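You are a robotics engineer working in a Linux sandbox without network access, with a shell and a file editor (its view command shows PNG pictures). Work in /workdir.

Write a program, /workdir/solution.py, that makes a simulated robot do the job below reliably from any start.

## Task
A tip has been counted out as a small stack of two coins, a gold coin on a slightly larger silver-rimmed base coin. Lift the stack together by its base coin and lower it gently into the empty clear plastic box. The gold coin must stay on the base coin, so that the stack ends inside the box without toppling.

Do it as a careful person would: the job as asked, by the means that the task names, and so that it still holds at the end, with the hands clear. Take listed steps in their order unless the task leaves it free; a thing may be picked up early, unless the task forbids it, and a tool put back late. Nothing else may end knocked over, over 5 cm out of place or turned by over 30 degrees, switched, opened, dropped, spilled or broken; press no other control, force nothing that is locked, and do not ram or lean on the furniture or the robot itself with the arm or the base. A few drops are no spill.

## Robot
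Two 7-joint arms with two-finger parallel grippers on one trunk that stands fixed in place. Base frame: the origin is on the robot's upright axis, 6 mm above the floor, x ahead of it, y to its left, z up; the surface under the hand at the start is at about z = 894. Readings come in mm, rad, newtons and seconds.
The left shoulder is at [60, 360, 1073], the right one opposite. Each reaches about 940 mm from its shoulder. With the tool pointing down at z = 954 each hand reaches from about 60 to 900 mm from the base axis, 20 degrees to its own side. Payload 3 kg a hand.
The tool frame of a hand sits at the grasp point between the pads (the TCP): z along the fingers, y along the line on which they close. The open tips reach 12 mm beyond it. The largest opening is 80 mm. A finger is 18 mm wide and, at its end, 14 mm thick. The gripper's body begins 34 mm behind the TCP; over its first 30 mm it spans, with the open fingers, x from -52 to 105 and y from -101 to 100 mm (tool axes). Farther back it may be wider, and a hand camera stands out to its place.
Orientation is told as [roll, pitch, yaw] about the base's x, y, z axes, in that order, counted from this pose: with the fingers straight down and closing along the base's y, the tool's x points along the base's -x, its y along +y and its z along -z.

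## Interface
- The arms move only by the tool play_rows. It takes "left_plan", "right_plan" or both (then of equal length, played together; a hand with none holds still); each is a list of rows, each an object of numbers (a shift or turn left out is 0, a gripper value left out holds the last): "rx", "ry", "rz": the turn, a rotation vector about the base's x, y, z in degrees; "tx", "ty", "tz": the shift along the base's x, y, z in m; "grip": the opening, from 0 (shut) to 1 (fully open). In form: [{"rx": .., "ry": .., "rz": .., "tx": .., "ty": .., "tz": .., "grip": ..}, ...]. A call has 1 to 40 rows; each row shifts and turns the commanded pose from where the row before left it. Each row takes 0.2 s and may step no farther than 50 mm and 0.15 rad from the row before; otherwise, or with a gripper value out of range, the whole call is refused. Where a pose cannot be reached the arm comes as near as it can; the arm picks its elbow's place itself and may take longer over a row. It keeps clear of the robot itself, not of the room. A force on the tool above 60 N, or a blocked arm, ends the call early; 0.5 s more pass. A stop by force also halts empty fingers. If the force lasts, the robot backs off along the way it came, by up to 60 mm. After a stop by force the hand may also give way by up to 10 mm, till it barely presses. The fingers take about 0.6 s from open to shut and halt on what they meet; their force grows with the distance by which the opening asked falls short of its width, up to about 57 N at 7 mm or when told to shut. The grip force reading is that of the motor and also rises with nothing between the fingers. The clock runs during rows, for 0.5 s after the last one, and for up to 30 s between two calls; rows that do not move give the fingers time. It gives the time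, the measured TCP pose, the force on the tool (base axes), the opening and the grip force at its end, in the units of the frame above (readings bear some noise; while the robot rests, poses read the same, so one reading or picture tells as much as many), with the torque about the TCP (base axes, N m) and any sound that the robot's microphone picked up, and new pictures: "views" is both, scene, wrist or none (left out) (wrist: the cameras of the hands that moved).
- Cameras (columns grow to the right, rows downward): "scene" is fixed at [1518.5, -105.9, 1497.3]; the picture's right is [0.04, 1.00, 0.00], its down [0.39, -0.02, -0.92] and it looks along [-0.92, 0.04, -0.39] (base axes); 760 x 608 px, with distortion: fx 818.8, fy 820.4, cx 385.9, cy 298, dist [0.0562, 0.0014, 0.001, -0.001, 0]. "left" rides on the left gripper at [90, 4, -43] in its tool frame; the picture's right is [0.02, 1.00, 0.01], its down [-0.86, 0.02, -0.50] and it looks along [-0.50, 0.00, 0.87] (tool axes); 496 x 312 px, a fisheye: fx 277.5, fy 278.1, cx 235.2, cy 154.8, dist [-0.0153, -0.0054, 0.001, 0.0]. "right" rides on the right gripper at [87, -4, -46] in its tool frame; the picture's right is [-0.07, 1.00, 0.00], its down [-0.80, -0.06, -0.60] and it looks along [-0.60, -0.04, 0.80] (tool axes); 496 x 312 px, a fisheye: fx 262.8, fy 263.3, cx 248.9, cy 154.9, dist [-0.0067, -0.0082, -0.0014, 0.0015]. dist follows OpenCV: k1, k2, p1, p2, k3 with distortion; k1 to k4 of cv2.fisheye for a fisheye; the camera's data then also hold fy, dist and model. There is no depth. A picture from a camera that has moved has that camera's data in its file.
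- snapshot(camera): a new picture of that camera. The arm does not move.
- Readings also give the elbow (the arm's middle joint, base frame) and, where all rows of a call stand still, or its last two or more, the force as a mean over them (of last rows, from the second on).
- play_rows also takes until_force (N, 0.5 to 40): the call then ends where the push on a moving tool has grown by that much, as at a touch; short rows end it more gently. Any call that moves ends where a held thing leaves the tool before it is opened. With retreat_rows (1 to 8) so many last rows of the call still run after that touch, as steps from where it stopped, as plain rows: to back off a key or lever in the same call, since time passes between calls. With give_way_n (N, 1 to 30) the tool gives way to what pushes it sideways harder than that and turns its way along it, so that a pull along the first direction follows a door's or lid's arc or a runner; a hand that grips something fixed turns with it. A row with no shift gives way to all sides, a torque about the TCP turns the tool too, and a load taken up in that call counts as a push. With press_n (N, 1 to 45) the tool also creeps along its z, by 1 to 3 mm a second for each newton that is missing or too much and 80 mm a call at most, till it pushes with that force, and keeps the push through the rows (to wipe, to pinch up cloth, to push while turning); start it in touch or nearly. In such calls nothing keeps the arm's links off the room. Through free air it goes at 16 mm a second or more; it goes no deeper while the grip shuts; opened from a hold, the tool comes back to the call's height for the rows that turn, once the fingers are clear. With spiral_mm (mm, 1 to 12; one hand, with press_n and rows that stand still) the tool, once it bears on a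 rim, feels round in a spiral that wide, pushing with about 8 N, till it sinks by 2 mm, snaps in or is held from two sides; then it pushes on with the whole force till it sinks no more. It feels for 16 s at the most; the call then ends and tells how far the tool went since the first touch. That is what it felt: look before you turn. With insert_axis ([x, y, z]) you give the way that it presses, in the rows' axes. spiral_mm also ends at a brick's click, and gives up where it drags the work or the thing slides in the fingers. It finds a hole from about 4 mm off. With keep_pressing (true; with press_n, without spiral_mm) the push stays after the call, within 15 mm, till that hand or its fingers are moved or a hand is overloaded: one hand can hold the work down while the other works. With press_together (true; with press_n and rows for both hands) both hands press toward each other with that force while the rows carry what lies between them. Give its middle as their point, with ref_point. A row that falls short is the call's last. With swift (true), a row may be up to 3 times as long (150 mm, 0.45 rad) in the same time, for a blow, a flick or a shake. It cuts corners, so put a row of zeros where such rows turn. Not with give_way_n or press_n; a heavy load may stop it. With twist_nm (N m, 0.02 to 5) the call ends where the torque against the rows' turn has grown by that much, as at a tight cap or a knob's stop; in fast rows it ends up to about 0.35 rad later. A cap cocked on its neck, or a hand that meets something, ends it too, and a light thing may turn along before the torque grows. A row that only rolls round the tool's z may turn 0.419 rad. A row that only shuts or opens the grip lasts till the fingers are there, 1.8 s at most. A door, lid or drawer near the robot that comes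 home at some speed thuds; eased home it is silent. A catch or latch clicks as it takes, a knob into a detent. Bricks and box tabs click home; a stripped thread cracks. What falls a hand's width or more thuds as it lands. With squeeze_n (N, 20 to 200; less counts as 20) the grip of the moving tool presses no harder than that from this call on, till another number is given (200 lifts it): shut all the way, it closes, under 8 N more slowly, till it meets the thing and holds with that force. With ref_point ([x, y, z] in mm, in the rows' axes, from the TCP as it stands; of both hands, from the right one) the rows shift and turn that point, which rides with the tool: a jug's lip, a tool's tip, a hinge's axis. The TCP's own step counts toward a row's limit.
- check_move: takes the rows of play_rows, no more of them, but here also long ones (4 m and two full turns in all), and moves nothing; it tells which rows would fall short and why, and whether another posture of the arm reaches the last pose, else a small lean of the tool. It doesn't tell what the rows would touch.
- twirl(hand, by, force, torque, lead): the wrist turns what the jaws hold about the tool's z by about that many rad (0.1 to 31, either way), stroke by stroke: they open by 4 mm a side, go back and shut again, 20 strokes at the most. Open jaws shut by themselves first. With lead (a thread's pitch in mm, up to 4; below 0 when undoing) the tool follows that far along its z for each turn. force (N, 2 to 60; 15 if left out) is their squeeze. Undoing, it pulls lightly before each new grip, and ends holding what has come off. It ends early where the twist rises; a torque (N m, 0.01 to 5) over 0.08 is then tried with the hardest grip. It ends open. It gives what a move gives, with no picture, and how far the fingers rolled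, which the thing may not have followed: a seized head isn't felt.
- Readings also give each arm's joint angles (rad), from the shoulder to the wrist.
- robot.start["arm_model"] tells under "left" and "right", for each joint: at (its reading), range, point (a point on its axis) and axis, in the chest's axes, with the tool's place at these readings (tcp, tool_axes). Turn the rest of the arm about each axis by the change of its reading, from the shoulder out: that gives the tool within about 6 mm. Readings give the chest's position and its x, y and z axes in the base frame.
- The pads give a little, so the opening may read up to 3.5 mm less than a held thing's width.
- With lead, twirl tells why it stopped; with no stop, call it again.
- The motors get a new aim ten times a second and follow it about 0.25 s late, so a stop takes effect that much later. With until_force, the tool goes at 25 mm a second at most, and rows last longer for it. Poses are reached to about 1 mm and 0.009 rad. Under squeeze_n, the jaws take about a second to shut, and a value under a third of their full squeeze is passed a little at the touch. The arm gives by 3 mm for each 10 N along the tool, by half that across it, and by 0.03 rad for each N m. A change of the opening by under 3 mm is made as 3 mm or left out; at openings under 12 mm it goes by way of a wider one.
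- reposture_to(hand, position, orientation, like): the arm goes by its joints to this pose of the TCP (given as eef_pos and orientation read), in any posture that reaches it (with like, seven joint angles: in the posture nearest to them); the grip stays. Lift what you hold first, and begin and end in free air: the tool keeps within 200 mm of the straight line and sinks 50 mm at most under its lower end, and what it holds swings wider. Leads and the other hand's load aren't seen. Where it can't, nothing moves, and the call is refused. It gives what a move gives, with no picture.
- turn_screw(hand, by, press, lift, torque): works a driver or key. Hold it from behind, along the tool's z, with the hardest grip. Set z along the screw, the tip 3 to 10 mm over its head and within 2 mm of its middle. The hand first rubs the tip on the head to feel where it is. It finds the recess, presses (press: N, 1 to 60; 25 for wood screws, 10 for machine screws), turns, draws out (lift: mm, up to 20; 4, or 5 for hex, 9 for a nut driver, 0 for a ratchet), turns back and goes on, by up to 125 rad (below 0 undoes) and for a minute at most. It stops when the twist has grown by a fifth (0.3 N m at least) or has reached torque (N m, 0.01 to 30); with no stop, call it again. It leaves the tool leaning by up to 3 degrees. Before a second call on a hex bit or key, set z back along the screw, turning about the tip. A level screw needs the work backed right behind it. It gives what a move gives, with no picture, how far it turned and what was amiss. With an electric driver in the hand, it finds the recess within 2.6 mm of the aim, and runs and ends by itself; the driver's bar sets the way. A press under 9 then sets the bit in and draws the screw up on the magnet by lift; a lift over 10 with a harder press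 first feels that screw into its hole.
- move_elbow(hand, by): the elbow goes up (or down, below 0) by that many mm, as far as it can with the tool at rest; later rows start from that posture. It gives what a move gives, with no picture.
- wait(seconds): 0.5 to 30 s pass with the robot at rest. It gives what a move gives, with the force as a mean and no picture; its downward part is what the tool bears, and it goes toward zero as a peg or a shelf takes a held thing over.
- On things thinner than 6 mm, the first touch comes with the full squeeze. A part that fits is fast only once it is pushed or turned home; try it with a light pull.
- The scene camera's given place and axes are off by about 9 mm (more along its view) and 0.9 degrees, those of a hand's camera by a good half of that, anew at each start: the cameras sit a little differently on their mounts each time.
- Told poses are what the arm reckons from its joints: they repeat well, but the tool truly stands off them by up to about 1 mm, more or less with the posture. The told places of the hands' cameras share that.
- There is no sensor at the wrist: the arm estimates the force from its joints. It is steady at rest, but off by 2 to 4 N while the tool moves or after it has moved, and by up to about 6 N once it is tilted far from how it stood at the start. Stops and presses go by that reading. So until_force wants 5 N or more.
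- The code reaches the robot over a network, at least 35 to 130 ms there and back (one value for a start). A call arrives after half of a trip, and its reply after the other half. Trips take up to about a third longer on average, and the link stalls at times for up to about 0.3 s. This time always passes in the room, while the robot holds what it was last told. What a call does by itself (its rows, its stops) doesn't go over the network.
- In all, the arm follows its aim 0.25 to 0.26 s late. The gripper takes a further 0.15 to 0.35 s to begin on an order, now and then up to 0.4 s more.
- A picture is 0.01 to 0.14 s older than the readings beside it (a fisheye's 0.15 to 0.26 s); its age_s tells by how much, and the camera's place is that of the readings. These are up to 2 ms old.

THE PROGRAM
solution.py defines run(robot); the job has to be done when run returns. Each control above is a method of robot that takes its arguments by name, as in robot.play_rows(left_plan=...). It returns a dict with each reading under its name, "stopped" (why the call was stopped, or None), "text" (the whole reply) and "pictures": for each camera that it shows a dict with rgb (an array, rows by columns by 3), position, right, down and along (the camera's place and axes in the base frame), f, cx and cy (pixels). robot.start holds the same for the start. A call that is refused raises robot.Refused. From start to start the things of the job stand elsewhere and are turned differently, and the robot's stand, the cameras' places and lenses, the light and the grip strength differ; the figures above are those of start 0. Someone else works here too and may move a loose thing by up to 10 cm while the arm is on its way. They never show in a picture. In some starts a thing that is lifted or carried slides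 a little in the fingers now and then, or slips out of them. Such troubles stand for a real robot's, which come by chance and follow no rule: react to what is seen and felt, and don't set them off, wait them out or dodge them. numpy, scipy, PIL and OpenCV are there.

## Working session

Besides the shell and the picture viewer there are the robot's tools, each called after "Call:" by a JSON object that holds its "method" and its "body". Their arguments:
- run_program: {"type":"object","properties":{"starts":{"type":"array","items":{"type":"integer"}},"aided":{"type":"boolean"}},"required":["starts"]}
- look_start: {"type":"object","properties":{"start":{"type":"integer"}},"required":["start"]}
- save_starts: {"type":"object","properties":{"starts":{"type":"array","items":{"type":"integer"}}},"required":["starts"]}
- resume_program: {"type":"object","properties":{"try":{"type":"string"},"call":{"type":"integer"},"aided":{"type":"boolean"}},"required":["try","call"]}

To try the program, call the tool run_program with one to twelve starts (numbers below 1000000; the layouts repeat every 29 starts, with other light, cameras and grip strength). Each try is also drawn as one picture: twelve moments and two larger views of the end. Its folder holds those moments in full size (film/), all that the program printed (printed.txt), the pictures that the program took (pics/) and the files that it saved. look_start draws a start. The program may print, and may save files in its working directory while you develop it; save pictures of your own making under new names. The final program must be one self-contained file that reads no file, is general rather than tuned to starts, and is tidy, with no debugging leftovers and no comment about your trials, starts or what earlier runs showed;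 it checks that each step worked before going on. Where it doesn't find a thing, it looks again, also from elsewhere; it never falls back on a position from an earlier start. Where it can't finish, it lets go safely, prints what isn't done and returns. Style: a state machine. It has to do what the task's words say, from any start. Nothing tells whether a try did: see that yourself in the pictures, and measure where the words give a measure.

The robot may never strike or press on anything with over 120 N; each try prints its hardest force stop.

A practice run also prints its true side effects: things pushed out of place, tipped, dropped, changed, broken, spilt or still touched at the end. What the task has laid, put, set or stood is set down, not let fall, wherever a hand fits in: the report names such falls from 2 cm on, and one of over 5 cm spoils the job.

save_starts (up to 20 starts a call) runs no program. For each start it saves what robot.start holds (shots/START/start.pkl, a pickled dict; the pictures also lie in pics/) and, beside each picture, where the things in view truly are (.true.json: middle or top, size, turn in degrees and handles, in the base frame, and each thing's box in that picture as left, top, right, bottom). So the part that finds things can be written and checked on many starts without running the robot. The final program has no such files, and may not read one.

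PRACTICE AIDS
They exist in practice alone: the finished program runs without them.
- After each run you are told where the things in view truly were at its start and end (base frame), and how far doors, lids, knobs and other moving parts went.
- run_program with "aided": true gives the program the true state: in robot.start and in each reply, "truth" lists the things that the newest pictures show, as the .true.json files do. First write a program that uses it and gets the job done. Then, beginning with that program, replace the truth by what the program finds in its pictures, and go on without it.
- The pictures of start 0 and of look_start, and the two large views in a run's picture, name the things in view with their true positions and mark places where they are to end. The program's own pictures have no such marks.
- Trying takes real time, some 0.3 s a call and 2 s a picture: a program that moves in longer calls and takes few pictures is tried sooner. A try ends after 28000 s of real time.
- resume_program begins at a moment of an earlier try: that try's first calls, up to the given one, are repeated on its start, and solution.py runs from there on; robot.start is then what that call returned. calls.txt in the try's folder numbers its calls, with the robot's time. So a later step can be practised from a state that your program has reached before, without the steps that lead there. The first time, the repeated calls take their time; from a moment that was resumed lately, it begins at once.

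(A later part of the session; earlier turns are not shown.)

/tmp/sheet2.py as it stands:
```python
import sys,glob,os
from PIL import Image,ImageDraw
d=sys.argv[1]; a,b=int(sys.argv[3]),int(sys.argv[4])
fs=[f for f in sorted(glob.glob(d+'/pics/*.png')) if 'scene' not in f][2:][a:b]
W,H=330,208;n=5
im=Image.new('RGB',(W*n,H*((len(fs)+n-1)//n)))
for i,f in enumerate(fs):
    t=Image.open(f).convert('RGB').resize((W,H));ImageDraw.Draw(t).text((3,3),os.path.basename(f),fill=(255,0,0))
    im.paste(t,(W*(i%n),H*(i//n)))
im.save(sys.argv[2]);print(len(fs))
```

View /tmp/s242.png

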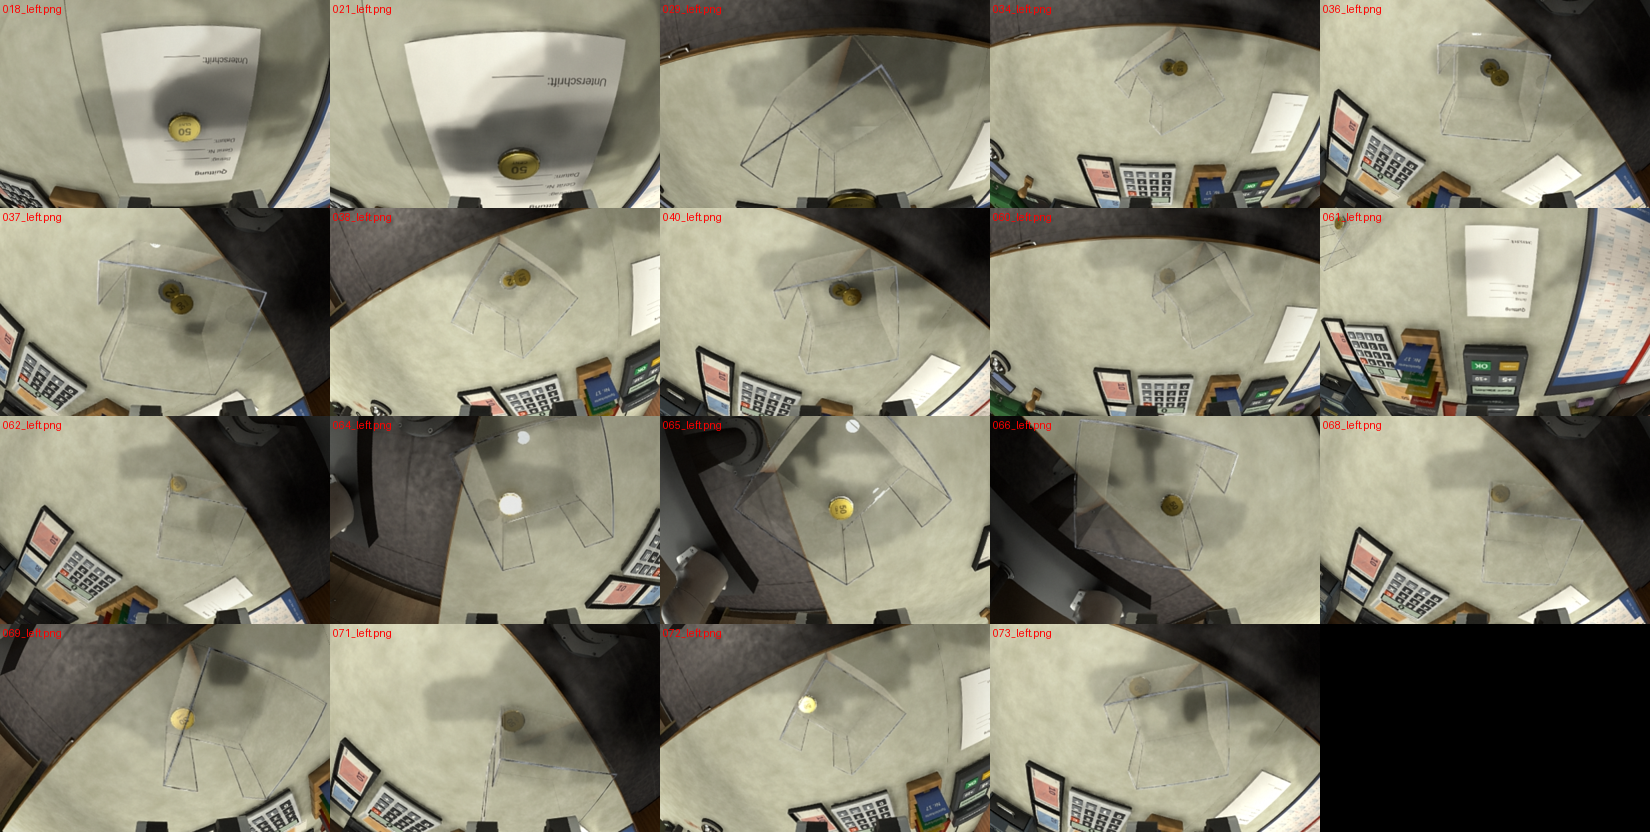

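Call:
{"method": "run_program", "body": {"starts": [253,254,255,256,257,258,259,260,261,262,263,264]}}

```text
start 253: the program ran to its end; ended at 392 s after 163 calls; force stops 0; side effects: none; picture: runs/075_start253/film.png
truly, at the start (base frame, mm): two euro coin middle [693.0, 90.0, 906.0], turned -90.0 degrees; note box middle [658.0, -91.0, 943.0], turned 123.0 degrees; fifty cent coin middle [693.0, 90.0, 909.0], turned -90.0 degrees; receipt pad middle [693.0, 90.0, 902.0], turned -90.0 degrees; pay out key middle [855.0, 117.0, 933.0], slid to -0.0 (shut 0.0, open 2.0); plus key middle [827.0, -241.0, 919.0], slid to -0.0 (shut 0.0, open 2.0); ok key middle [855.0, 65.0, 933.0], slid to -0.0 (shut 0.0, open 2.0); equals key middle [827.0, -213.0, 919.0], slid to -0.0 (shut 0.0, open 2.0); plus five key middle [893.0, 117.0, 933.0], slid to -0.0 (shut 0.0, open 2.0); comma key middle [827.0, -185.0, 919.0], slid to -0.0 (shut 0.0, open 2.0); mug middle [617.0, 614.0, 944.0], turned 129.0 degrees; minus key middle [853.0, -241.0, 919.0], slid to -0.0 (shut 0.0, open 2.0); desk pad middle [761.0, 525.0, 901.0], turned -90.0 degrees
truly, at the end (base frame, mm): two euro coin middle [645.0, -111.0, 903.0], turned -84.0 degrees; note box middle [645.0, -113.0, 943.0], turned 123.0 degrees; fifty cent coin middle [647.0, -111.0, 906.0], turned -152.0 degrees; player card middle [823.0, -35.0, 947.0], turned -97.0 degrees; zero key middle [827.0, -157.0, 919.0], slid to -0.0 (shut 0.0, open 2.0); player card middle [859.0, -39.0, 947.0], turned -97.0 degrees; receipt pad middle [694.0, 91.0, 902.0], turned -90.0 degrees; comma key middle [827.0, -185.0, 919.0], slid to -0.0 (shut 0.0, open 2.0); equals key middle [827.0, -213.0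, 919.0], slid to -0.0 (shut 0.0, open 2.0); one key middle [853.0, -157.0, 919.0], slid to -0.0 (shut 0.0, open 2.0); two key middle [853.0, -185.0, 919.0], slid to -0.0 (shut 0.0, open 2.0); plus key middle [827.0, -241.0, 919.0], slid to -0.0 (shut 0.0, open 2.0); player card middle [895.0, -44.0, 947.0], turned -97.0 degrees; three key middle [853.0, -213.0, 919.0], slid to -0.0 (shut 0.0, open 2.0); four key middle [879.0, -157.0, 919.0], slid to -0.0 (shut 0.0, open 2.0); five key middle [879.0, -185.0, 919.0], slid to -0.0 (shut 0.0, open 2.0)
truly, parts that move: pay out key slides from 0 (shut) to 2 (open) mm: -0 at the start, -0 to -0 on the way, -0 at the end; plus key slides from 0 (shut) to 2 (open) mm: -0 at the start, -0 to -0 on the way, -0 at the end; ok key slides from 0 (shut) to 2 (open) mm: -0 at the start, -0 to -0 on the way, -0 at the end; equals key slides from 0 (shut) to 2 (open) mm: -0 at the start, -0 to -0 on the way, -0 at the end; plus five key slides from 0 (shut) to 2 (open) mm: -0 at the start, -0 to -0 on the way, -0 at the end; comma key slides from 0 (shut) to 2 (open) mm: -0 at the start, -0 to -0 on the way, -0 at the end; minus key slides from 0 (shut) to 2 (open) mm: -0 at the start, -0 to -0 on the way, -0 at the end; plus ten key slides from 0 (shut) to 2 (open) mm: -0 at the start, -0 to -0 on the way, -0 at the end
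Done: the coins lie stacked in the box.

start 254: the program ran to its end; ended at 298 s after 120 calls; force stops 0; side effects: none; picture: runs/075_start254/film.png
truly, at the start (base frame, mm): two euro coin middle [655.0, 53.0, 898.0], turned -95.0 degrees; note box middle [640.0, -232.0, 935.0], turned 150.0 degrees; plus key middle [760.0, -288.0, 910.0], slid to -0.0 (shut 0.0, open 2.0); equals key middle [763.0, -260.0, 910.0], slid to -0.0 (shut 0.0, open 2.0); minus key middle [786.0, -290.0, 910.0], slid to -0.0 (shut 0.0, open 2.0); comma key middle [765.0, -233.0, 910.0], slid to -0.0 (shut 0.0, open 2.0); ten euro banknote middle [787.0, -358.0, 895.0], its own corners [[722.0, -388.0, 895.0], [848.0, -395.0, 895.0], [852.0, -328.0, 895.0], [725.0, -321.0, 895.0]], 100% lying open; three key middle [789.0, -263.0, 910.0], slid to -0.0 (shut 0.0, open 2.0); zero key middle [767.0, -205.0, 910.0], slid to -0.0 (shut 0.0, open 2.0); times key middle [812.0, -293.0, 910.0], slid to -0.0 (shut 0.0, open 2.0); two key middle [791.0, -235.0, 910.0], slid to -0.0 (shut 0.0, open 2.0); six key middle [814.0, -265.0, 910.0], slid to -0.0 (shut 0.0, open 2.0); one key middle [793.0, -207.0, 910.0], slid to -0.0 (shut 0.0, open 2.0); clear key middle [838.0, -295.0, 910.0], slid to -0.0 (shut 0.0, open 2.0); five key middle [817.0, -237.0, 910.0], slid to -0.0 (shut 0.0, open 2.0); nine key middle [840.0, -267.0, 910.0], slid to -0.0 (shut 0.0, open 2.0)
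truly, at the end (base frame, mm): two euro coin middle [639.0, -232.0, 895.0], turned -122.0 degrees; note box middle [639.0, -233.0, 935.0], turned 150.0 degrees; fifty cent coin middle [640.0, -233.0, 897.0], turned 178.0 degrees; comma key middle [765.0, -233.0, 910.0], slid to -0.0 (shut 0.0, open 2.0); equals key middle [763.0, -260.0, 910.0], slid to -0.0 (shut 0.0, open 2.0); zero key middle [767.0, -205.0, 910.0], slid to -0.0 (shut 0.0, open 2.0); plus key middle [760.0, -288.0, 910.0], slid to -0.0 (shut 0.0, open 2.0); two key middle [791.0, -235.0, 910.0], slid to -0.0 (shut 0.0, open 2.0); three key middle [789.0, -263.0, 910.0], slid to -0.0 (shut 0.0, open 2.0); one key middle [793.0, -207.0, 910.0], slid to -0.0 (shut 0.0, open 2.0); minus key middle [786.0, -290.0, 910.0], slid to -0.0 (shut 0.0, open 2.0); player card middle [786.0, -94.0, 939.0], turned -91.0 degrees; five key middle [817.0, -237.0, 910.0], slid to -0.0 (shut 0.0, open 2.0); six key middle [814.0, -265.0, 910.0], slid to -0.0 (shut 0.0, open 2.0); four key middle [819.0, -209.0, 910.0], slid to -0.0 (shut 0.0, open 2.0); times key middle [812.0, -293.0, 910.0], slid to -0.0 (shut 0.0, open 2.0)
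truly, parts that move: plus key slides from 0 (shut) to 2 (open) mm: -0 at the start, -0 to -0 on the way, -0 at the end; equals key slides from 0 (shut) to 2 (open) mm: -0 at the start, -0 to -0 on the way, -0 at the end; minus key slides from 0 (shut) to 2 (open) mm: -0 at the start, -0 to -0 on the way, -0 at the end; comma key slides from 0 (shut) to 2 (open) mm: -0 at the start, -0 to -0 on the way, -0 at the end; three key slides from 0 (shut) to 2 (open) mm: -0 at the start, -0 to -0 on the way, -0 at the end; zero key slides from 0 (shut) to 2 (open) mm: -0 at the start, -0 to -0 on the way, -0 at the end; times key slides from 0 (shut) to 2 (open) mm: -0 at the start, -0 to -0 on the way, -0 at the end; two key slides from 0 (shut) to 2 (open) mm: -0 at the start, -0 to -0 on the way, -0 at the end
Done: the coins lie stacked in the box.

start 255: the program ran to its end; ended at 80 s after 30 calls; force stops 0; side effects: none; picture: runs/075_start255/film.png
truly, at the start (base frame, mm): two euro coin middle [674.0, 51.0, 904.0], turned -93.0 degrees; note box middle [669.0, -188.0, 941.0], turned 120.0 degrees; fifty cent coin middle [674.0, 51.0, 906.0], turned -93.0 degrees; receipt pad middle [674.0, 51.0, 900.0], turned -93.0 degrees; pay out key middle [837.0, 70.0, 930.0], slid to -0.0 (shut 0.0, open 2.0); ok key middle [835.0, 18.0, 930.0], slid to -0.0 (shut 0.0, open 2.0); plus five key middle [875.0, 68.0, 930.0], slid to -0.0 (shut 0.0, open 2.0); plus ten key middle [873.0, 16.0, 930.0], slid to -0.0 (shut 0.0, open 2.0); player card middle [823.0, -100.0, 945.0], turned -86.0 degrees; plus key middle [778.0, -269.0, 916.0], slid to -0.0 (shut 0.0, open 2.0); player card middle [859.0, -97.0, 945.0], turned -86.0 degrees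; equals key middle [780.0, -241.0, 916.0], slid to -0.0 (shut 0.0, open 2.0); minus key middle [804.0, -270.0, 916.0], slid to -0.0 (shut 0.0, open 2.0); card terminal middle [904.0, 41.0, 925.0], turned -93.0 degrees; ten euro banknote middle [821.0, -355.0, 902.0], its own corners [[757.0, -387.0, 901.0], [884.0, -390.0, 901.0], [885.0, -323.0, 901.0], [759.0, -321.0, 901.0]], 100% lying open; player card middle [895.0, -95.0, 945.0], turned -86.0 degrees
truly, at the end (base frame, mm): two euro coin middle [669.0, -187.0, 901.0], turned -92.0 degrees; note box middle [669.0, -188.0, 941.0], turned 120.0 degrees; fifty cent coin middle [669.0, -187.0, 903.0], turned -92.0 degrees; zero key middle [784.0, -185.0, 916.0], slid to -0.0 (shut 0.0, open 2.0); comma key middle [782.0, -213.0, 916.0], slid to -0.0 (shut 0.0, open 2.0); equals key middle [780.0, -241.0, 916.0], slid to -0.0 (shut 0.0, open 2.0); plus key middle [778.0, -269.0, 916.0], slid to -0.0 (shut 0.0, open 2.0); one key middle [810.0, -187.0, 916.0], slid to -0.0 (shut 0.0, open 2.0); player card middle [823.0, -100.0, 945.0], turned -86.0 degrees; two key middle [808.0, -215.0, 916.0], slid to -0.0 (shut 0.0, open 2.0); three key middle [806.0, -243.0, 916.0], slid to -0.0 (shut 0.0, open 2.0); minus key middle [804.0, -270.0, 916.0], slid to -0.0 (shut 0.0, open 2.0); four key middle [836.0, -189.0, 916.0], slid to -0.0 (shut 0.0, open 2.0); five key middle [834.0, -216.0, 916.0], slid to -0.0 (shut 0.0, open 2.0); six key middle [832.0, -244.0, 916.0], slid to -0.0 (shut 0.0, open 2.0); player card middle [859.0, -97.0, 945.0], turned -86.0 degrees
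truly, parts that move: pay out key slides from 0 (shut) to 2 (open) mm: -0 at the start, -0 to -0 on the way, -0 at the end; ok key slides from 0 (shut) to 2 (open) mm: -0 at the start, -0 to -0 on the way, -0 at the end; plus five key slides from 0 (shut) to 2 (open) mm: -0 at the start, -0 to -0 on the way, -0 at the end; plus ten key slides from 0 (shut) to 2 (open) mm: -0 at the start, -0 to -0 on the way, -0 at the end; plus key slides from 0 (shut) to 2 (open) mm: -0 at the start, -0 to -0 on the way, -0 at the end; equals key slides from 0 (shut) to 2 (open) mm: -0 at the start, -0 to -0 on the way, -0 at the end; minus key slides from 0 (shut) to 2 (open) mm: -0 at the start, -0 to -0 on the way, -0 at the end; comma key slides from 0 (shut) to 2 (open) mm: -0 at the start, -0 to -0 on the way, -0 at the end
Done: the coins lie stacked in the box.

start 256: the program ran to its end; ended at 138 s after 51 calls; force stops 0; side effects: none; picture: runs/075_start256/film.png
truly, at the start (base frame, mm): two euro coin middle [630.0, 54.0, 913.0], turned -95.0 degrees; note box middle [572.0, -71.0, 950.0], turned 31.0 degrees; desk pad middle [735.0, 482.0, 907.0], turned -95.0 degrees; mug middle [599.0, 583.0, 950.0], turned 124.0 degrees; plus key middle [717.0, -286.0, 925.0], slid to -0.0 (shut 0.0, open 2.0); equals key middle [719.0, -258.0, 925.0], slid to -0.0 (shut 0.0, open 2.0); comma key middle [722.0, -230.0, 925.0], slid to -0.0 (shut 0.0, open 2.0); zero key middle [724.0, -202.0, 925.0], slid to -0.0 (shut 0.0, open 2.0); fifty cent coin middle [630.0, 54.0, 915.0], turned -95.0 degrees; receipt pad middle [630.0, 54.0, 909.0], turned -95.0 degrees; minus key middle [743.0, -288.0, 925.0], slid to -0.0 (shut 0.0, open 2.0); three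 key middle [745.0, -260.0, 925.0], slid to -0.0 (shut 0.0, open 2.0); pay out key middle [794.0, 67.0, 939.0], slid to -0.0 (shut 0.0, open 2.0); two key middle [747.0, -232.0, 925.0], slid to -0.0 (shut 0.0, open 2.0); one key middle [750.0, -205.0, 925.0], slid to -0.0 (shut 0.0, open 2.0); player card middle [732.0, -77.0, 953.0], turned -96.0 degrees
truly, at the end (base frame, mm): two euro coin middle [581.0, -29.0, 910.0], turned -95.0 degrees; note box middle [571.0, -71.0, 950.0], turned 31.0 degrees; fifty cent coin middle [581.0, -28.0, 912.0], turned -99.0 degrees; player card middle [732.0, -77.0, 953.0], turned -96.0 degrees; receipt pad middle [628.0, 55.0, 909.0], turned -94.0 degrees; player card middle [768.0, -81.0, 953.0], turned -96.0 degrees; zero key middle [724.0, -202.0, 925.0], slid to -0.0 (shut 0.0, open 2.0); player card middle [804.0, -84.0, 953.0], turned -96.0 degrees; comma key middle [722.0, -230.0, 925.0], slid to -0.0 (shut 0.0, open 2.0); ok key middle [790.0, 15.0, 939.0], slid to -0.0 (shut 0.0, open 2.0); one key middle [750.0, -205.0, 925.0], slid to -0.0 (shut 0.0, open 2.0); card rack middle [802.0, -84.0, 919.0], turned -96.0 degrees; equals key middle [719.0, -258.0, 925.0], slid to -0.0 (shut 0.0, open 2.0); two key middle [747.0, -232.0, 925.0], slid to -0.0 (shut 0.0, open 2.0); four key middle [776.0, -207.0, 925.0], slid to -0.0 (shut 0.0, open 2.0); player card middle [840.0, -88.0, 953.0], turned -96.0 degrees
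truly, parts that move: plus key slides from 0 (shut) to 2 (open) mm: -0 at the start, -0 to -0 on the way, -0 at the end; equals key slides from 0 (shut) to 2 (open) mm: -0 at the start, -0 to -0 on the way, -0 at the end; comma key slides from 0 (shut) to 2 (open) mm: -0 at the start, -0 to -0 on the way, -0 at the end; zero key slides from 0 (shut) to 2 (open) mm: -0 at the start, -0 to -0 on the way, -0 at the end; minus key slides from 0 (shut) to 2 (open) mm: -0 at the start, -0 to -0 on the way, -0 at the end; three key slides from 0 (shut) to 2 (open) mm: -0 at the start, -0 to -0 on the way, -0 at the end; pay out key slides from 0 (shut) to 2 (open) mm: -0 at the start, -0 to -0 on the way, -0 at the end; two key slides from 0 (shut) to 2 (open) mm: -0 at the start, -0 to -0 on the way, -0 at the end
Done: the coins lie stacked in the box.

start 257: the program ran to its end; ended at 79 s after 30 calls; force stops 0; side effects: none; picture: runs/075_start257/film.png
truly, at the start (base frame, mm): two euro coin middle [668.0, 30.0, 905.0], turned -97.0 degrees; note box middle [672.0, -259.0, 942.0], turned 6.0 degrees; fifty cent coin middle [668.0, 30.0, 908.0], turned -97.0 degrees; receipt pad middle [668.0, 30.0, 901.0], turned -97.0 degrees; pay out key middle [832.0, 37.0, 932.0], slid to -0.0 (shut 0.0, open 2.0); ok key middle [826.0, -14.0, 932.0], slid to -0.0 (shut 0.0, open 2.0); player card middle [830.0, -118.0, 946.0], turned -97.0 degrees; plus five key middle [870.0, 33.0, 932.0], slid to -0.0 (shut 0.0, open 2.0); plus ten key middle [864.0, -19.0, 932.0], slid to -0.0 (shut 0.0, open 2.0); plus key middle [762.0, -315.0, 918.0], slid to -0.0 (shut 0.0, open 2.0); equals key middle [765.0, -287.0, 918.0], slid to -0.0 (shut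 0.0, open 2.0)
truly, at the end (base frame, mm): two euro coin middle [673.0, -259.0, 902.0], turned -97.0 degrees; note box middle [672.0, -259.0, 942.0], turned 6.0 degrees; fifty cent coin middle [673.0, -259.0, 905.0], turned -97.0 degrees; comma key middle [769.0, -259.0, 918.0], slid to -0.0 (shut 0.0, open 2.0); equals key middle [765.0, -287.0, 918.0], slid to -0.0 (shut 0.0, open 2.0); zero key middle [772.0, -231.0, 918.0], slid to -0.0 (shut 0.0, open 2.0); plus key middle [762.0, -315.0, 918.0], slid to -0.0 (shut 0.0, open 2.0); two key middle [794.0, -262.0, 918.0], slid to -0.0 (shut 0.0, open 2.0); three key middle [791.0, -290.0, 918.0], slid to -0.0 (shut 0.0, open 2.0); one key middle [798.0, -234.0, 918.0], slid to -0.0 (shut 0.0, open 2.0); minus key middle [788.0, -318.0, 918.0], slid to -0.0 (shut 0.0, open 2.0); five key middle [820.0, -265.0, 918.0], slid to -0.0 (shut 0.0, open 2.0); six key middle [817.0, -293.0, 918.0], slid to -0.0 (shut 0.0, open 2.0); four key middle [823.0, -237.0, 918.0], slid to -0.0 (shut 0.0, open 2.0); times key middle [814.0, -321.0, 918.0], slid to -0.0 (shut 0.0, open 2.0); calculator middle [828.0, -280.0, 907.0], turned -97.0 degrees
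truly, parts that move: pay out key slides from 0 (shut) to 2 (open) mm: -0 at the start, -0 to -0 on the way, -0 at the end; ok key slides from 0 (shut) to 2 (open) mm: -0 at the start, -0 to -0 on the way, -0 at the end; plus five key slides from 0 (shut) to 2 (open) mm: -0 at the start, -0 to -0 on the way, -0 at the end; plus ten key slides from 0 (shut) to 2 (open) mm: -0 at the start, -0 to -0 on the way, -0 at the end; plus key slides from 0 (shut) to 2 (open) mm: -0 at the start, -0 to -0 on the way, -0 at the end; equals key slides from 0 (shut) to 2 (open) mm: -0 at the start, -0 to -0 on the way, -0 at the end; zero key slides from 0 (shut) to 2 (open) mm: -0 at the start, -0 to -0 on the way, -0 at the end; one key slides from 0 (shut) to 2 (open) mm: -0 at the start, -0 to -0 on the way, -0 at the end
Done: the coins lie stacked in the box.

start 258: the program ran to its end; ended at 89 s after 33 calls; force stops 0; side effects: none; picture: runs/075_start258/film.png
truly, at the start (base frame, mm): two euro coin middle [628.0, 58.0, 898.0], turned -94.0 degrees; note box middle [644.0, -97.0, 935.0], turned -76.0 degrees; plus key middle [735.0, -283.0, 911.0], slid to -0.0 (shut 0.0, open 2.0); equals key middle [737.0, -256.0, 911.0], slid to -0.0 (shut 0.0, open 2.0); comma key middle [740.0, -228.0, 911.0], slid to -0.0 (shut 0.0, open 2.0); zero key middle [742.0, -200.0, 911.0], slid to -0.0 (shut 0.0, open 2.0); minus key middle [761.0, -286.0, 911.0], slid to -0.0 (shut 0.0, open 2.0); three key middle [763.0, -258.0, 911.0], slid to -0.0 (shut 0.0, open 2.0); two key middle [765.0, -230.0, 911.0], slid to -0.0 (shut 0.0, open 2.0); one key middle [768.0, -202.0, 911.0], slid to -0.0 (shut 0.0, open 2.0); times key middle [787.0, -288.0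, 911.0], slid to -0.0 (shut 0.0, open 2.0); six key middle [789.0, -260.0, 911.0], slid to -0.0 (shut 0.0, open 2.0); five key middle [791.0, -232.0, 911.0], slid to -0.0 (shut 0.0, open 2.0); player card middle [779.0, -102.0, 939.0], turned -90.0 degrees; ten euro banknote middle [762.0, -353.0, 896.0], its own corners [[697.0, -383.0, 895.0], [823.0, -390.0, 895.0], [827.0, -323.0, 895.0], [700.0, -316.0, 895.0]], 100% lying open; fifty cent coin middle [628.0, 58.0, 901.0], turned -94.0 degrees
truly, at the end (base frame, mm): two euro coin middle [645.0, -97.0, 895.0], turned -94.0 degrees; note box middle [645.0, -97.0, 935.0], turned -76.0 degrees; fifty cent coin middle [645.0, -98.0, 898.0], turned -94.0 degrees; player card middle [779.0, -102.0, 939.0], turned -90.0 degrees; player card middle [815.0, -102.0, 939.0], turned -90.0 degrees; zero key middle [742.0, -200.0, 911.0], slid to -0.0 (shut 0.0, open 2.0); receipt pad middle [629.0, 58.0, 894.0], turned -94.0 degrees; ok key middle [788.0, 19.0, 925.0], slid to -0.0 (shut 0.0, open 2.0); comma key middle [740.0, -228.0, 911.0], slid to -0.0 (shut 0.0, open 2.0); one key middle [768.0, -202.0, 911.0], slid to -0.0 (shut 0.0, open 2.0); player card middle [851.0, -101.0, 939.0], turned -90.0 degrees; two key middle [765.0, -230.0, 911.0], slid to -0.0 (shut 0.0, open 2.0); equals key middle [737.0, -256.0, 911.0], slid to -0.0 (shut 0.0, open 2.0); four key middle [794.0, -204.0, 911.0], slid to -0.0 (shut 0.0, open 2.0); plus ten key middle [826.0, 16.0, 925.0], slid to -0.0 (shut 0.0, open 2.0); pay out key middle [792.0, 71.0, 925.0], slid to -0.0 (shut 0.0, open 2.0)
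truly, parts that move: plus key slides from 0 (shut) to 2 (open) mm: -0 at the start, -0 to -0 on the way, -0 at the end; equals key slides from 0 (shut) to 2 (open) mm: -0 at the start, -0 to -0 on the way, -0 at the end; comma key slides from 0 (shut) to 2 (open) mm: -0 at the start, -0 to -0 on the way, -0 at the end; zero key slides from 0 (shut) to 2 (open) mm: -0 at the start, -0 to -0 on the way, -0 at the end; minus key slides from 0 (shut) to 2 (open) mm: -0 at the start, -0 to -0 on the way, -0 at the end; three key slides from 0 (shut) to 2 (open) mm: -0 at the start, -0 to -0 on the way, -0 at the end; two key slides from 0 (shut) to 2 (open) mm: -0 at the start, -0 to -0 on the way, -0 at the end; one key slides from 0 (shut) to 2 (open) mm: -0 at the start, -0 to -0 on the way, -0 at the end
Done: the coins lie stacked in the box.

start 259: the program ran to its end; ended at 80 s after 30 calls; force stops 0; side effects: none; picture: runs/075_start259/film.png
truly, at the start (base frame, mm): two euro coin middle [684.0, 74.0, 898.0], turned -90.0 degrees; note box middle [684.0, -172.0, 935.0], turned 128.0 degrees; fifty cent coin middle [684.0, 74.0, 901.0], turned -90.0 degrees; receipt pad middle [684.0, 74.0, 894.0], turned -90.0 degrees
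truly, at the end (base frame, mm): two euro coin middle [684.0, -171.0, 895.0], turned -90.0 degrees; note box middle [684.0, -172.0, 935.0], turned 128.0 degrees; fifty cent coin middle [683.0, -174.0, 898.0], turned -92.0 degrees; player card middle [807.0, -85.0, 939.0], turned -83.0 degrees; zero key middle [800.0, -169.0, 911.0], slid to -0.0 (shut 0.0, open 2.0); comma key middle [804.0, -197.0, 911.0], slid to -0.0 (shut 0.0, open 2.0); equals key middle [807.0, -225.0, 911.0], slid to -0.0 (shut 0.0, open 2.0); one key middle [826.0, -166.0, 911.0], slid to -0.0 (shut 0.0, open 2.0); two key middle [829.0, -194.0, 911.0], slid to -0.0 (shut 0.0, open 2.0); player card middle [843.0, -81.0, 939.0], turned -83.0 degrees; plus key middle [811.0, -252.0, 911.0], slid to -0.0 (shut 0.0, open 2.0); three key middle [833.0, -221.0, 911.0], slid to -0.0 (shut 0.0, open 2.0); four key middle [852.0, -163.0, 911.0], slid to -0.0 (shut 0.0, open 2.0); minus key middle [836.0, -249.0, 911.0], slid to -0.0 (shut 0.0, open 2.0); five key middle [855.0, -190.0, 911.0], slid to -0.0 (shut 0.0, open 2.0); six key middle [859.0, -218.0, 911.0], slid to -0.0 (shut 0.0, open 2.0)
truly, parts that move: ok key slides from 0 (shut) to 2 (open) mm: -0 at the start, -0 to -0 on the way, -0 at the end; pay out key slides from 0 (shut) to 2 (open) mm: -0 at the start, -0 to -0 on the way, -0 at the end; plus ten key slides from 0 (shut) to 2 (open) mm: -0 at the start, -0 to -0 on the way, -0 at the end; plus five key slides from 0 (shut) to 2 (open) mm: -0 at the start, -0 to -0 on the way, -0 at the end; zero key slides from 0 (shut) to 2 (open) mm: -0 at the start, -0 to -0 on the way, -0 at the end; one key slides from 0 (shut) to 2 (open) mm: -0 at the start, -0 to -0 on the way, -0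 at the end; comma key slides from 0 (shut) to 2 (open) mm: -0 at the start, -0 to -0 on the way, -0 at the end; equals key slides from 0 (shut) to 2 (open) mm: -0 at the start, -0 to -0 on the way, -0 at the end
Done: the coins lie stacked in the box.

start 260: the program ran to its end; ended at 85 s after 31 calls; force stops 0; side effects: none; picture: runs/075_start260/film.png
truly, at the start (base frame, mm): two euro coin middle [697.0, 22.0, 911.0], turned -96.0 degrees; note box middle [586.0, -118.0, 948.0], turned -19.0 degrees; fifty cent coin middle [697.0, 22.0, 914.0], turned -96.0 degrees; receipt pad middle [697.0, 22.0, 907.0], turned -96.0 degrees; plus key middle [791.0, -323.0, 924.0], slid to -0.0 (shut 0.0, open 2.0); equals key middle [795.0, -295.0, 924.0], slid to -0.0 (shut 0.0, open 2.0); player card middle [791.0, -149.0, 952.0], turned -83.0 degrees; comma key middle [798.0, -267.0, 924.0], slid to -0.0 (shut 0.0, open 2.0); zero key middle [801.0, -240.0, 924.0], slid to -0.0 (shut 0.0, open 2.0); minus key middle [817.0, -326.0, 924.0], slid to -0.0 (shut 0.0, open 2.0); three key middle [820.0, -298.0, 924.0], slid to -0.0 (shut 0.0, open 2.0); two key middle [824.0, -270.0, 924.0], slid to -0.0 (shut 0.0, open 2.0); mug middle [683.0, 551.0, 949.0], turned 123.0 degrees; one key middle [827.0, -243.0, 924.0], slid to -0.0 (shut 0.0, open 2.0); player card middle [826.0, -144.0, 952.0], turned -83.0 degrees; pay out key middle [861.0, 29.0, 938.0], slid to -0.0 (shut 0.0, open 2.0)
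truly, at the end (base frame, mm): two euro coin middle [587.0, -118.0, 908.0], turned -97.0 degrees; note box middle [586.0, -118.0, 948.0], turned -19.0 degrees; fifty cent coin middle [587.0, -119.0, 911.0], turned -97.0 degrees; player card middle [791.0, -149.0, 952.0], turned -83.0 degrees; receipt pad middle [699.0, 19.0, 907.0], turned -97.0 degrees; player card middle [826.0, -144.0, 952.0], turned -83.0 degrees; zero key middle [801.0, -240.0, 924.0], slid to -0.0 (shut 0.0, open 2.0); player card middle [862.0, -140.0, 952.0], turned -83.0 degrees; comma key middle [798.0, -267.0, 924.0], slid to -0.0 (shut 0.0, open 2.0); one key middle [827.0, -243.0, 924.0], slid to -0.0 (shut 0.0, open 2.0); equals key middle [795.0, -295.0, 924.0], slid to -0.0 (shut 0.0, open 2.0); ok key middle [855.0, -22.0, 938.0], slid to -0.0 (shut 0.0, open 2.0); card rack middle [860.0, -140.0, 917.0], turned -83.0 degrees; two key middle [824.0, -270.0, 924.0], slid to -0.0 (shut 0.0, open 2.0); plus key middle [791.0, -323.0, 924.0], slid to -0.0 (shut 0.0, open 2.0); player card middle [898.0, -135.0, 952.0], turned -83.0 degrees
truly, parts that move: plus key slides from 0 (shut) to 2 (open) mm: -0 at the start, -0 to -0 on the way, -0 at the end; equals key slides from 0 (shut) to 2 (open) mm: -0 at the start, -0 to -0 on the way, -0 at the end; comma key slides from 0 (shut) to 2 (open) mm: -0 at the start, -0 to -0 on the way, -0 at the end; zero key slides from 0 (shut) to 2 (open) mm: -0 at the start, -0 to -0 on the way, -0 at the end; minus key slides from 0 (shut) to 2 (open) mm: -0 at the start, -0 to -0 on the way, -0 at the end; three key slides from 0 (shut) to 2 (open) mm: -0 at the start, -0 to -0 on the way, -0 at the end; two key slides from 0 (shut) to 2 (open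) mm: -0 at the start, -0 to -0 on the way, -0 at the end; one key slides from 0 (shut) to 2 (open) mm: -0 at the start, -0 to -0 on the way, -0 at the end
Done: the coins lie stacked in the box.

start 261: the program ran to its end; ended at 218 s after 87 calls; force stops 0; side effects: tub coin was pushed out of place; picture: runs/075_start261/film.png
truly, at the start (base frame, mm): two euro coin middle [656.0, 89.0, 901.0], turned -93.0 degrees; note box middle [583.0, -182.0, 938.0], turned -24.0 degrees; fifty cent coin middle [656.0, 89.0, 903.0], turned -93.0 degrees; receipt pad middle [656.0, 89.0, 897.0], turned -93.0 degrees; pay out key middle [820.0, 106.0, 927.0], slid to -0.0 (shut 0.0, open 2.0); ok key middle [817.0, 54.0, 927.0], slid to -0.0 (shut 0.0, open 2.0); plus five key middle [857.0, 104.0, 927.0], slid to -0.0 (shut 0.0, open 2.0); ten euro banknote middle [799.0, -318.0, 899.0], its own corners [[735.0, -350.0, 898.0], [862.0, -353.0, 898.0], [864.0, -287.0, 898.0], [737.0, -283.0, 898.0]], 100% lying open; plus key middle [782.0, -231.0, 913.0], slid to -0.0 (shut 0.0, open 2.0); plus ten key middle [855.0, 52.0, 927.0], slid to -0.0 (shut 0.0, open 2.0); equals key middle [784.0, -203.0, 913.0], slid to -0.0 (shut 0.0, open 2.0); minus key middle [808.0, -232.0, 913.0], slid to -0.0 (shut 0.0, open 2.0)
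truly, at the end (base frame, mm): two euro coin middle [584.0, -182.0, 898.0], turned -88.0 degrees; note box middle [584.0, -182.0, 938.0], turned -24.0 degrees; fifty cent coin middle [584.0, -182.0, 900.0], turned -150.0 degrees; equals key middle [784.0, -203.0, 913.0], slid to -0.0 (shut 0.0, open 2.0); comma key middle [786.0, -175.0, 913.0], slid to -0.0 (shut 0.0, open 2.0); plus key middle [782.0, -231.0, 913.0], slid to -0.0 (shut 0.0, open 2.0); zero key middle [788.0, -147.0, 913.0], slid to -0.0 (shut 0.0, open 2.0); player card middle [793.0, -61.0, 942.0], turned -93.0 degrees; three key middle [810.0, -204.0, 913.0], slid to -0.0 (shut 0.0, open 2.0); two key middle [812.0, -177.0, 913.0], slid to -0.0 (shut 0.0, open 2.0); minus key middle [808.0, -232.0, 913.0], slid to -0.0 (shut 0.0, open 2.0); one key middle [814.0, -149.0, 913.0], slid to -0.0 (shut 0.0, open 2.0); player card middle [829.0, -62.0, 942.0], turned -93.0 degrees; six key middle [836.0, -206.0, 913.0], slid to -0.0 (shut 0.0, open 2.0); five key middle [838.0, -178.0, 913.0], slid to -0.0 (shut 0.0, open 2.0); times key middle [834.0, -234.0, 913.0], slid to -0.0 (shut 0.0, open 2.0)
truly, parts that move: pay out key slides from 0 (shut) to 2 (open) mm: -0 at the start, -0 to -0 on the way, -0 at the end; ok key slides from 0 (shut) to 2 (open) mm: -0 at the start, -0 to -0 on the way, -0 at the end; plus five key slides from 0 (shut) to 2 (open) mm: -0 at the start, -0 to -0 on the way, -0 at the end; plus key slides from 0 (shut) to 2 (open) mm: -0 at the start, -0 to -0 on the way, -0 at the end; plus ten key slides from 0 (shut) to 2 (open) mm: -0 at the start, -0 to -0 on the way, -0 at the end; equals key slides from 0 (shut) to 2 (open) mm: -0 at the start, -0 to -0 on the way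, -0 at the end; minus key slides from 0 (shut) to 2 (open) mm: -0 at the start, -0 to -0 on the way, -0 at the end; zero key slides from 0 (shut) to 2 (open) mm: -0 at the start, -0 to -0 on the way, -0 at the end
Done: the coins lie stacked in the box.

start 262: the program ran to its end; ended at 78 s after 30 calls; force stops 0; side effects: none; picture: runs/075_start262/film.png
truly, at the start (base frame, mm): two euro coin middle [650.0, 128.0, 908.0], turned -83.0 degrees; note box middle [645.0, -56.0, 945.0], turned 114.0 degrees; fifty cent coin middle [650.0, 128.0, 910.0], turned -83.0 degrees; receipt pad middle [650.0, 128.0, 904.0], turned -83.0 degrees; plus key middle [798.0, -170.0, 920.0], slid to -0.0 (shut 0.0, open 2.0); equals key middle [798.0, -142.0, 920.0], slid to -0.0 (shut 0.0, open 2.0); pay out key middle [808.0, 173.0, 934.0], slid to -0.0 (shut 0.0, open 2.0); comma key middle [798.0, -114.0, 920.0], slid to -0.0 (shut 0.0, open 2.0); minus key middle [824.0, -170.0, 920.0], slid to -0.0 (shut 0.0, open 2.0); three key middle [824.0, -142.0, 920.0], slid to -0.0 (shut 0.0, open 2.0); zero key middle [799.0, -86.0, 920.0], slid to -0.0 (shut 0.0, open 2.0); two key middle [824.0, -114.0, 920.0], slid to -0.0 (shut 0.0, open 2.0); times key middle [850.0, -170.0, 920.0], slid to -0.0 (shut 0.0, open 2.0); plus five key middle [846.0, 177.0, 934.0], slid to -0.0 (shut 0.0, open 2.0); six key middle [850.0, -142.0, 920.0], slid to -0.0 (shut 0.0, open 2.0); player card middle [784.0, 0.0, 949.0], turned -83.0 degrees
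truly, at the end (base frame, mm): two euro coin middle [646.0, -58.0, 905.0], turned -83.0 degrees; note box middle [645.0, -56.0, 945.0], turned 114.0 degrees; fifty cent coin middle [646.0, -58.0, 907.0], turned -74.0 degrees; player card middle [784.0, 0.0, 949.0], turned -83.0 degrees; player card middle [820.0, 4.0, 949.0], turned -83.0 degrees; zero key middle [799.0, -86.0, 920.0], slid to -0.0 (shut 0.0, open 2.0); comma key middle [798.0, -114.0, 920.0], slid to -0.0 (shut 0.0, open 2.0); equals key middle [798.0, -142.0, 920.0], slid to -0.0 (shut 0.0, open 2.0); one key middle [825.0, -86.0, 920.0], slid to -0.0 (shut 0.0, open 2.0); two key middle [824.0, -114.0, 920.0], slid to -0.0 (shut 0.0, open 2.0); plus key middle [798.0, -170.0, 920.0], slid to -0.0 (shut 0.0, open 2.0); player card middle [856.0, 8.0, 949.0], turned -83.0 degrees; three key middle [824.0, -142.0, 920.0], slid to -0.0 (shut 0.0, open 2.0); receipt pad middle [651.0, 131.0, 904.0], turned -83.0 degrees; four key middle [851.0, -86.0, 920.0], slid to -0.0 (shut 0.0, open 2.0); minus key middle [824.0, -170.0, 920.0], slid to -0.0 (shut 0.0, open 2.0)
truly, parts that move: plus key slides from 0 (shut) to 2 (open) mm: -0 at the start, -0 to -0 on the way, -0 at the end; equals key slides from 0 (shut) to 2 (open) mm: -0 at the start, -0 to -0 on the way, -0 at the end; pay out key slides from 0 (shut) to 2 (open) mm: -0 at the start, -0 to -0 on the way, -0 at the end; comma key slides from 0 (shut) to 2 (open) mm: -0 at the start, -0 to -0 on the way, -0 at the end; minus key slides from 0 (shut) to 2 (open) mm: -0 at the start, -0 to -0 on the way, -0 at the end; three key slides from 0 (shut) to 2 (open) mm: -0 at the start, -0 to -0 on the way, -0 at the end; zero key slides from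 0 (shut) to 2 (open) mm: -0 at the start, -0 to -0 on the way, -0 at the end; two key slides from 0 (shut) to 2 (open) mm: -0 at the start, -0 to -0 on the way, -0 at the end
Done: the coins lie stacked in the box.

start 263: the program ran to its end; ended at 82 s after 32 calls; force stops 0; side effects: none; picture: runs/075_start263/film.png
truly, at the start (base frame, mm): two euro coin middle [678.0, 116.0, 915.0], turned -83.0 degrees; note box middle [589.0, -98.0, 951.0], turned 57.0 degrees; fifty cent coin middle [678.0, 116.0, 917.0], turned -83.0 degrees; receipt pad middle [678.0, 116.0, 910.0], turned -83.0 degrees; pay out key middle [836.0, 162.0, 941.0], slid to -0.0 (shut 0.0, open 2.0); ok key middle [842.0, 110.0, 941.0], slid to -0.0 (shut 0.0, open 2.0); plus five key middle [873.0, 166.0, 941.0], slid to -0.0 (shut 0.0, open 2.0); plus ten key middle [880.0, 115.0, 941.0], slid to -0.0 (shut 0.0, open 2.0); card terminal middle [906.0, 144.0, 935.0], turned -83.0 degrees; player card middle [878.0, -8.0, 955.0], turned -84.0 degrees
truly, at the end (base frame, mm): two euro coin middle [589.0, -98.0, 912.0], turned -83.0 degrees; note box middle [590.0, -98.0, 951.0], turned 57.0 degrees; fifty cent coin middle [589.0, -99.0, 914.0], turned -83.0 degrees; receipt pad middle [679.0, 112.0, 910.0], turned -83.0 degrees; zero key middle [840.0, -114.0, 927.0], slid to -0.0 (shut 0.0, open 2.0); comma key middle [844.0, -141.0, 927.0], slid to -0.0 (shut 0.0, open 2.0); equals key middle [847.0, -169.0, 927.0], slid to -0.0 (shut 0.0, open 2.0); one key middle [866.0, -111.0, 927.0], slid to -0.0 (shut 0.0, open 2.0); plus key middle [850.0, -197.0, 927.0], slid to -0.0 (shut 0.0, open 2.0); two key middle [869.0, -138.0, 927.0], slid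 to -0.0 (shut 0.0, open 2.0); player card middle [878.0, -8.0, 955.0], turned -84.0 degrees; three key middle [873.0, -166.0, 927.0], slid to -0.0 (shut 0.0, open 2.0); four key middle [892.0, -107.0, 927.0], slid to -0.0 (shut 0.0, open 2.0); minus key middle [876.0, -194.0, 927.0], slid to -0.0 (shut 0.0, open 2.0); five key middle [895.0, -135.0, 927.0], slid to -0.0 (shut 0.0, open 2.0); six key middle [899.0, -163.0, 927.0], slid to -0.0 (shut 0.0, open 2.0)
truly, parts that move: pay out key slides from 0 (shut) to 2 (open) mm: -0 at the start, -0 to -0 on the way, -0 at the end; ok key slides from 0 (shut) to 2 (open) mm: -0 at the start, -0 to -0 on the way, -0 at the end; plus five key slides from 0 (shut) to 2 (open) mm: -0 at the start, -0 to -0 on the way, -0 at the end; plus ten key slides from 0 (shut) to 2 (open) mm: -0 at the start, -0 to -0 on the way, -0 at the end; zero key slides from 0 (shut) to 2 (open) mm: -0 at the start, -0 to -0 on the way, -0 at the end; one key slides from 0 (shut) to 2 (open) mm: -0 at the start, -0 to -0 on the way, -0 at the end; comma key slides from 0 (shut) to 2 (open) mm: -0 at the start, -0 to -0 on the way, -0 at the end; equals key slides from 0 (shut) to 2 (open) mm: -0 at the start, -0 to -0 on the way, -0 at the end
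Done: the coins lie stacked in the box.

start 264: the program ran to its end; ended at 171 s after 72 calls; force stops 0; side effects: none; picture: runs/075_start264/film.png
truly, at the start (base frame, mm): two euro coin middle [639.0, 101.0, 901.0], turned -85.0 degrees; note box middle [541.0, -61.0, 938.0], turned 29.0 degrees; fifty cent coin middle [639.0, 101.0, 903.0], turned -85.0 degrees; receipt pad middle [639.0, 101.0, 897.0], turned -85.0 degrees; plus key middle [780.0, -196.0, 913.0], slid to -0.0 (shut 0.0, open 2.0); equals key middle [781.0, -168.0, 913.0], slid to -0.0 (shut 0.0, open 2.0); pay out key middle [798.0, 142.0, 927.0], slid to -0.0 (shut 0.0, open 2.0); minus key middle [805.0, -198.0, 913.0], slid to -0.0 (shut 0.0, open 2.0); comma key middle [783.0, -140.0, 913.0], slid to -0.0 (shut 0.0, open 2.0); ok key middle [803.0, 90.0, 927.0], slid to -0.0 (shut 0.0, open 2.0); three key middle [807.0, -170.0, 913.0], slid to -0.0 (shut 0.0, open 2.0); times key middle [831.0, -199.0, 913.0], slid to -0.0 (shut 0.0, open 2.0)
truly, at the end (base frame, mm): two euro coin middle [542.0, -61.0, 898.0], turned -86.0 degrees; note box middle [541.0, -61.0, 938.0], turned 29.0 degrees; fifty cent coin middle [542.0, -61.0, 900.0], turned -86.0 degrees; receipt pad middle [643.0, 117.0, 897.0], turned -86.0 degrees; zero key middle [784.0, -112.0, 913.0], slid to -0.0 (shut 0.0, open 2.0); comma key middle [783.0, -140.0, 913.0], slid to -0.0 (shut 0.0, open 2.0); player card middle [820.0, -11.0, 941.0], turned -85.0 degrees; equals key middle [781.0, -168.0, 913.0], slid to -0.0 (shut 0.0, open 2.0); plus key middle [780.0, -196.0, 913.0], slid to -0.0 (shut 0.0, open 2.0); one key middle [810.0, -114.0, 913.0], slid to -0.0 (shut 0.0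, open 2.0); two key middle [809.0, -142.0, 913.0], slid to -0.0 (shut 0.0, open 2.0); three key middle [807.0, -170.0, 913.0], slid to -0.0 (shut 0.0, open 2.0); ok key middle [803.0, 90.0, 927.0], slid to -0.0 (shut 0.0, open 2.0); minus key middle [805.0, -198.0, 913.0], slid to -0.0 (shut 0.0, open 2.0); four key middle [836.0, -115.0, 913.0], slid to -0.0 (shut 0.0, open 2.0); player card middle [856.0, -8.0, 941.0], turned -85.0 degrees
truly, parts that move: plus key slides from 0 (shut) to 2 (open) mm: -0 at the start, -0 to -0 on the way, -0 at the end; equals key slides from 0 (shut) to 2 (open) mm: -0 at the start, -0 to -0 on the way, -0 at the end; pay out key slides from 0 (shut) to 2 (open) mm: -0 at the start, -0 to -0 on the way, -0 at the end; minus key slides from 0 (shut) to 2 (open) mm: -0 at the start, -0 to -0 on the way, -0 at the end; comma key slides from 0 (shut) to 2 (open) mm: -0 at the start, -0 to -0 on the way, -0 at the end; ok key slides from 0 (shut) to 2 (open) mm: -0 at the start, -0 to -0 on the way, -0 at the end; three key slides from 0 (shut) to 2 (open) mm: -0 at the start, -0 to -0 on the way, -0 at the end; times key slides from 0 (shut) to 2 (open) mm: -0 at the start, -0 to -0 on the way, -0 at the end
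Done: the coins lie stacked in the box.
```

View /workdir/runs/075_start261/film.png

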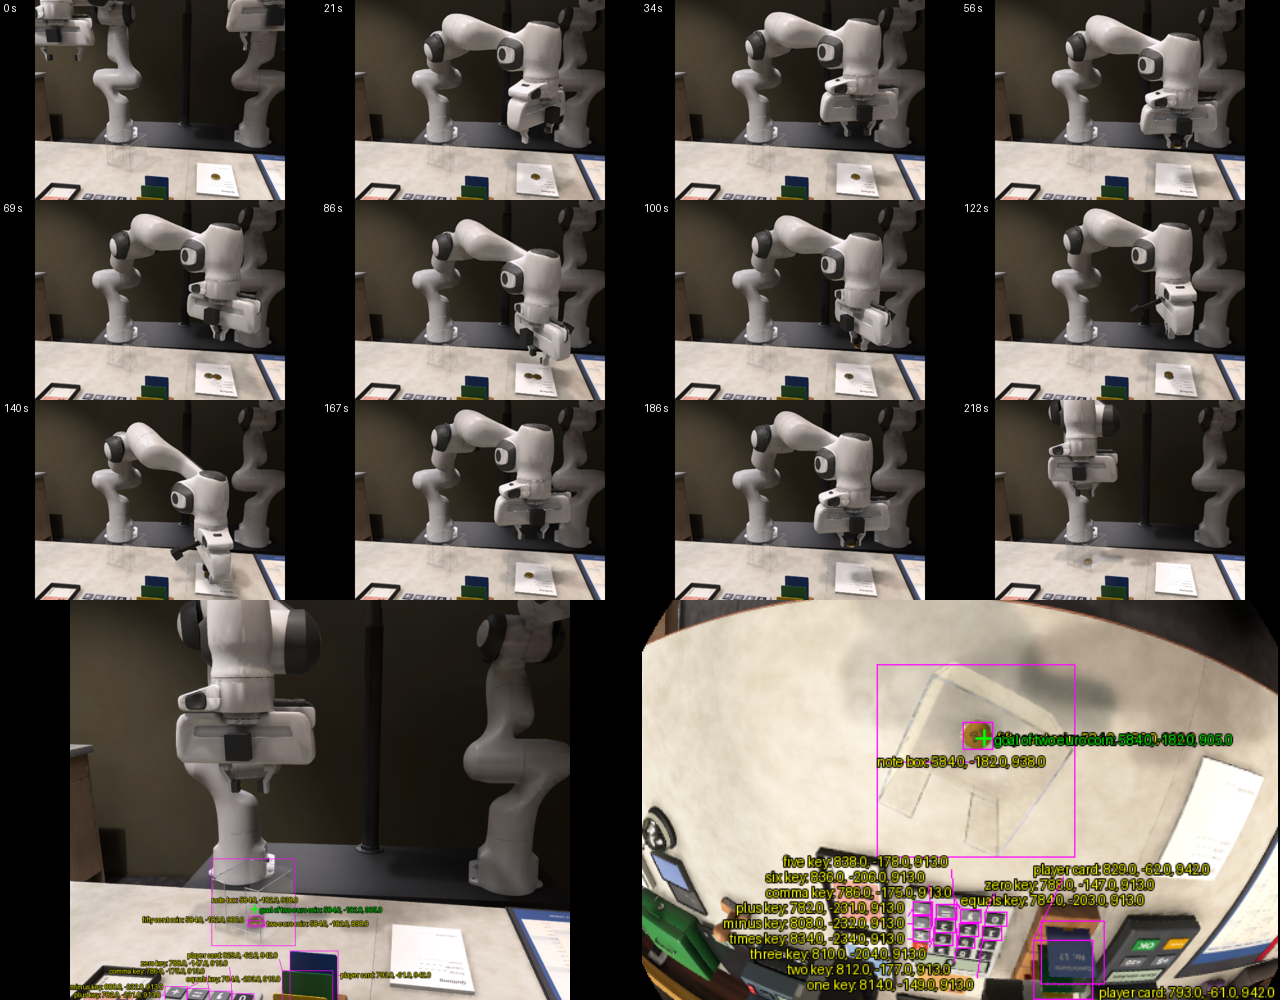

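```bash
cd /workdir && python3 /tmp/sheet2.py runs/075_start261 /tmp/s261.png 7 42; python3 /tmp/sheet2.py runs/075_start256 /tmp/s256.png 7 17; python3 /tmp/sheet2.py runs/075_start264 /tmp/s264.png 7 37; python3 -c "print(261%29,221%29,220%29,229%29,242%29,256%29)"; ls runs | awk -F_start '{ if ($2%29==0) print }' | tr '\n' ' '
```

```text
35
10
30
0 18 17 26 10 24
005_start0 007_start0 009_start0 011_start0 015_start0 020_start116 033_start145 039_start145 042_start145 055_start174 058_start203 067_start232 075_start261 
```

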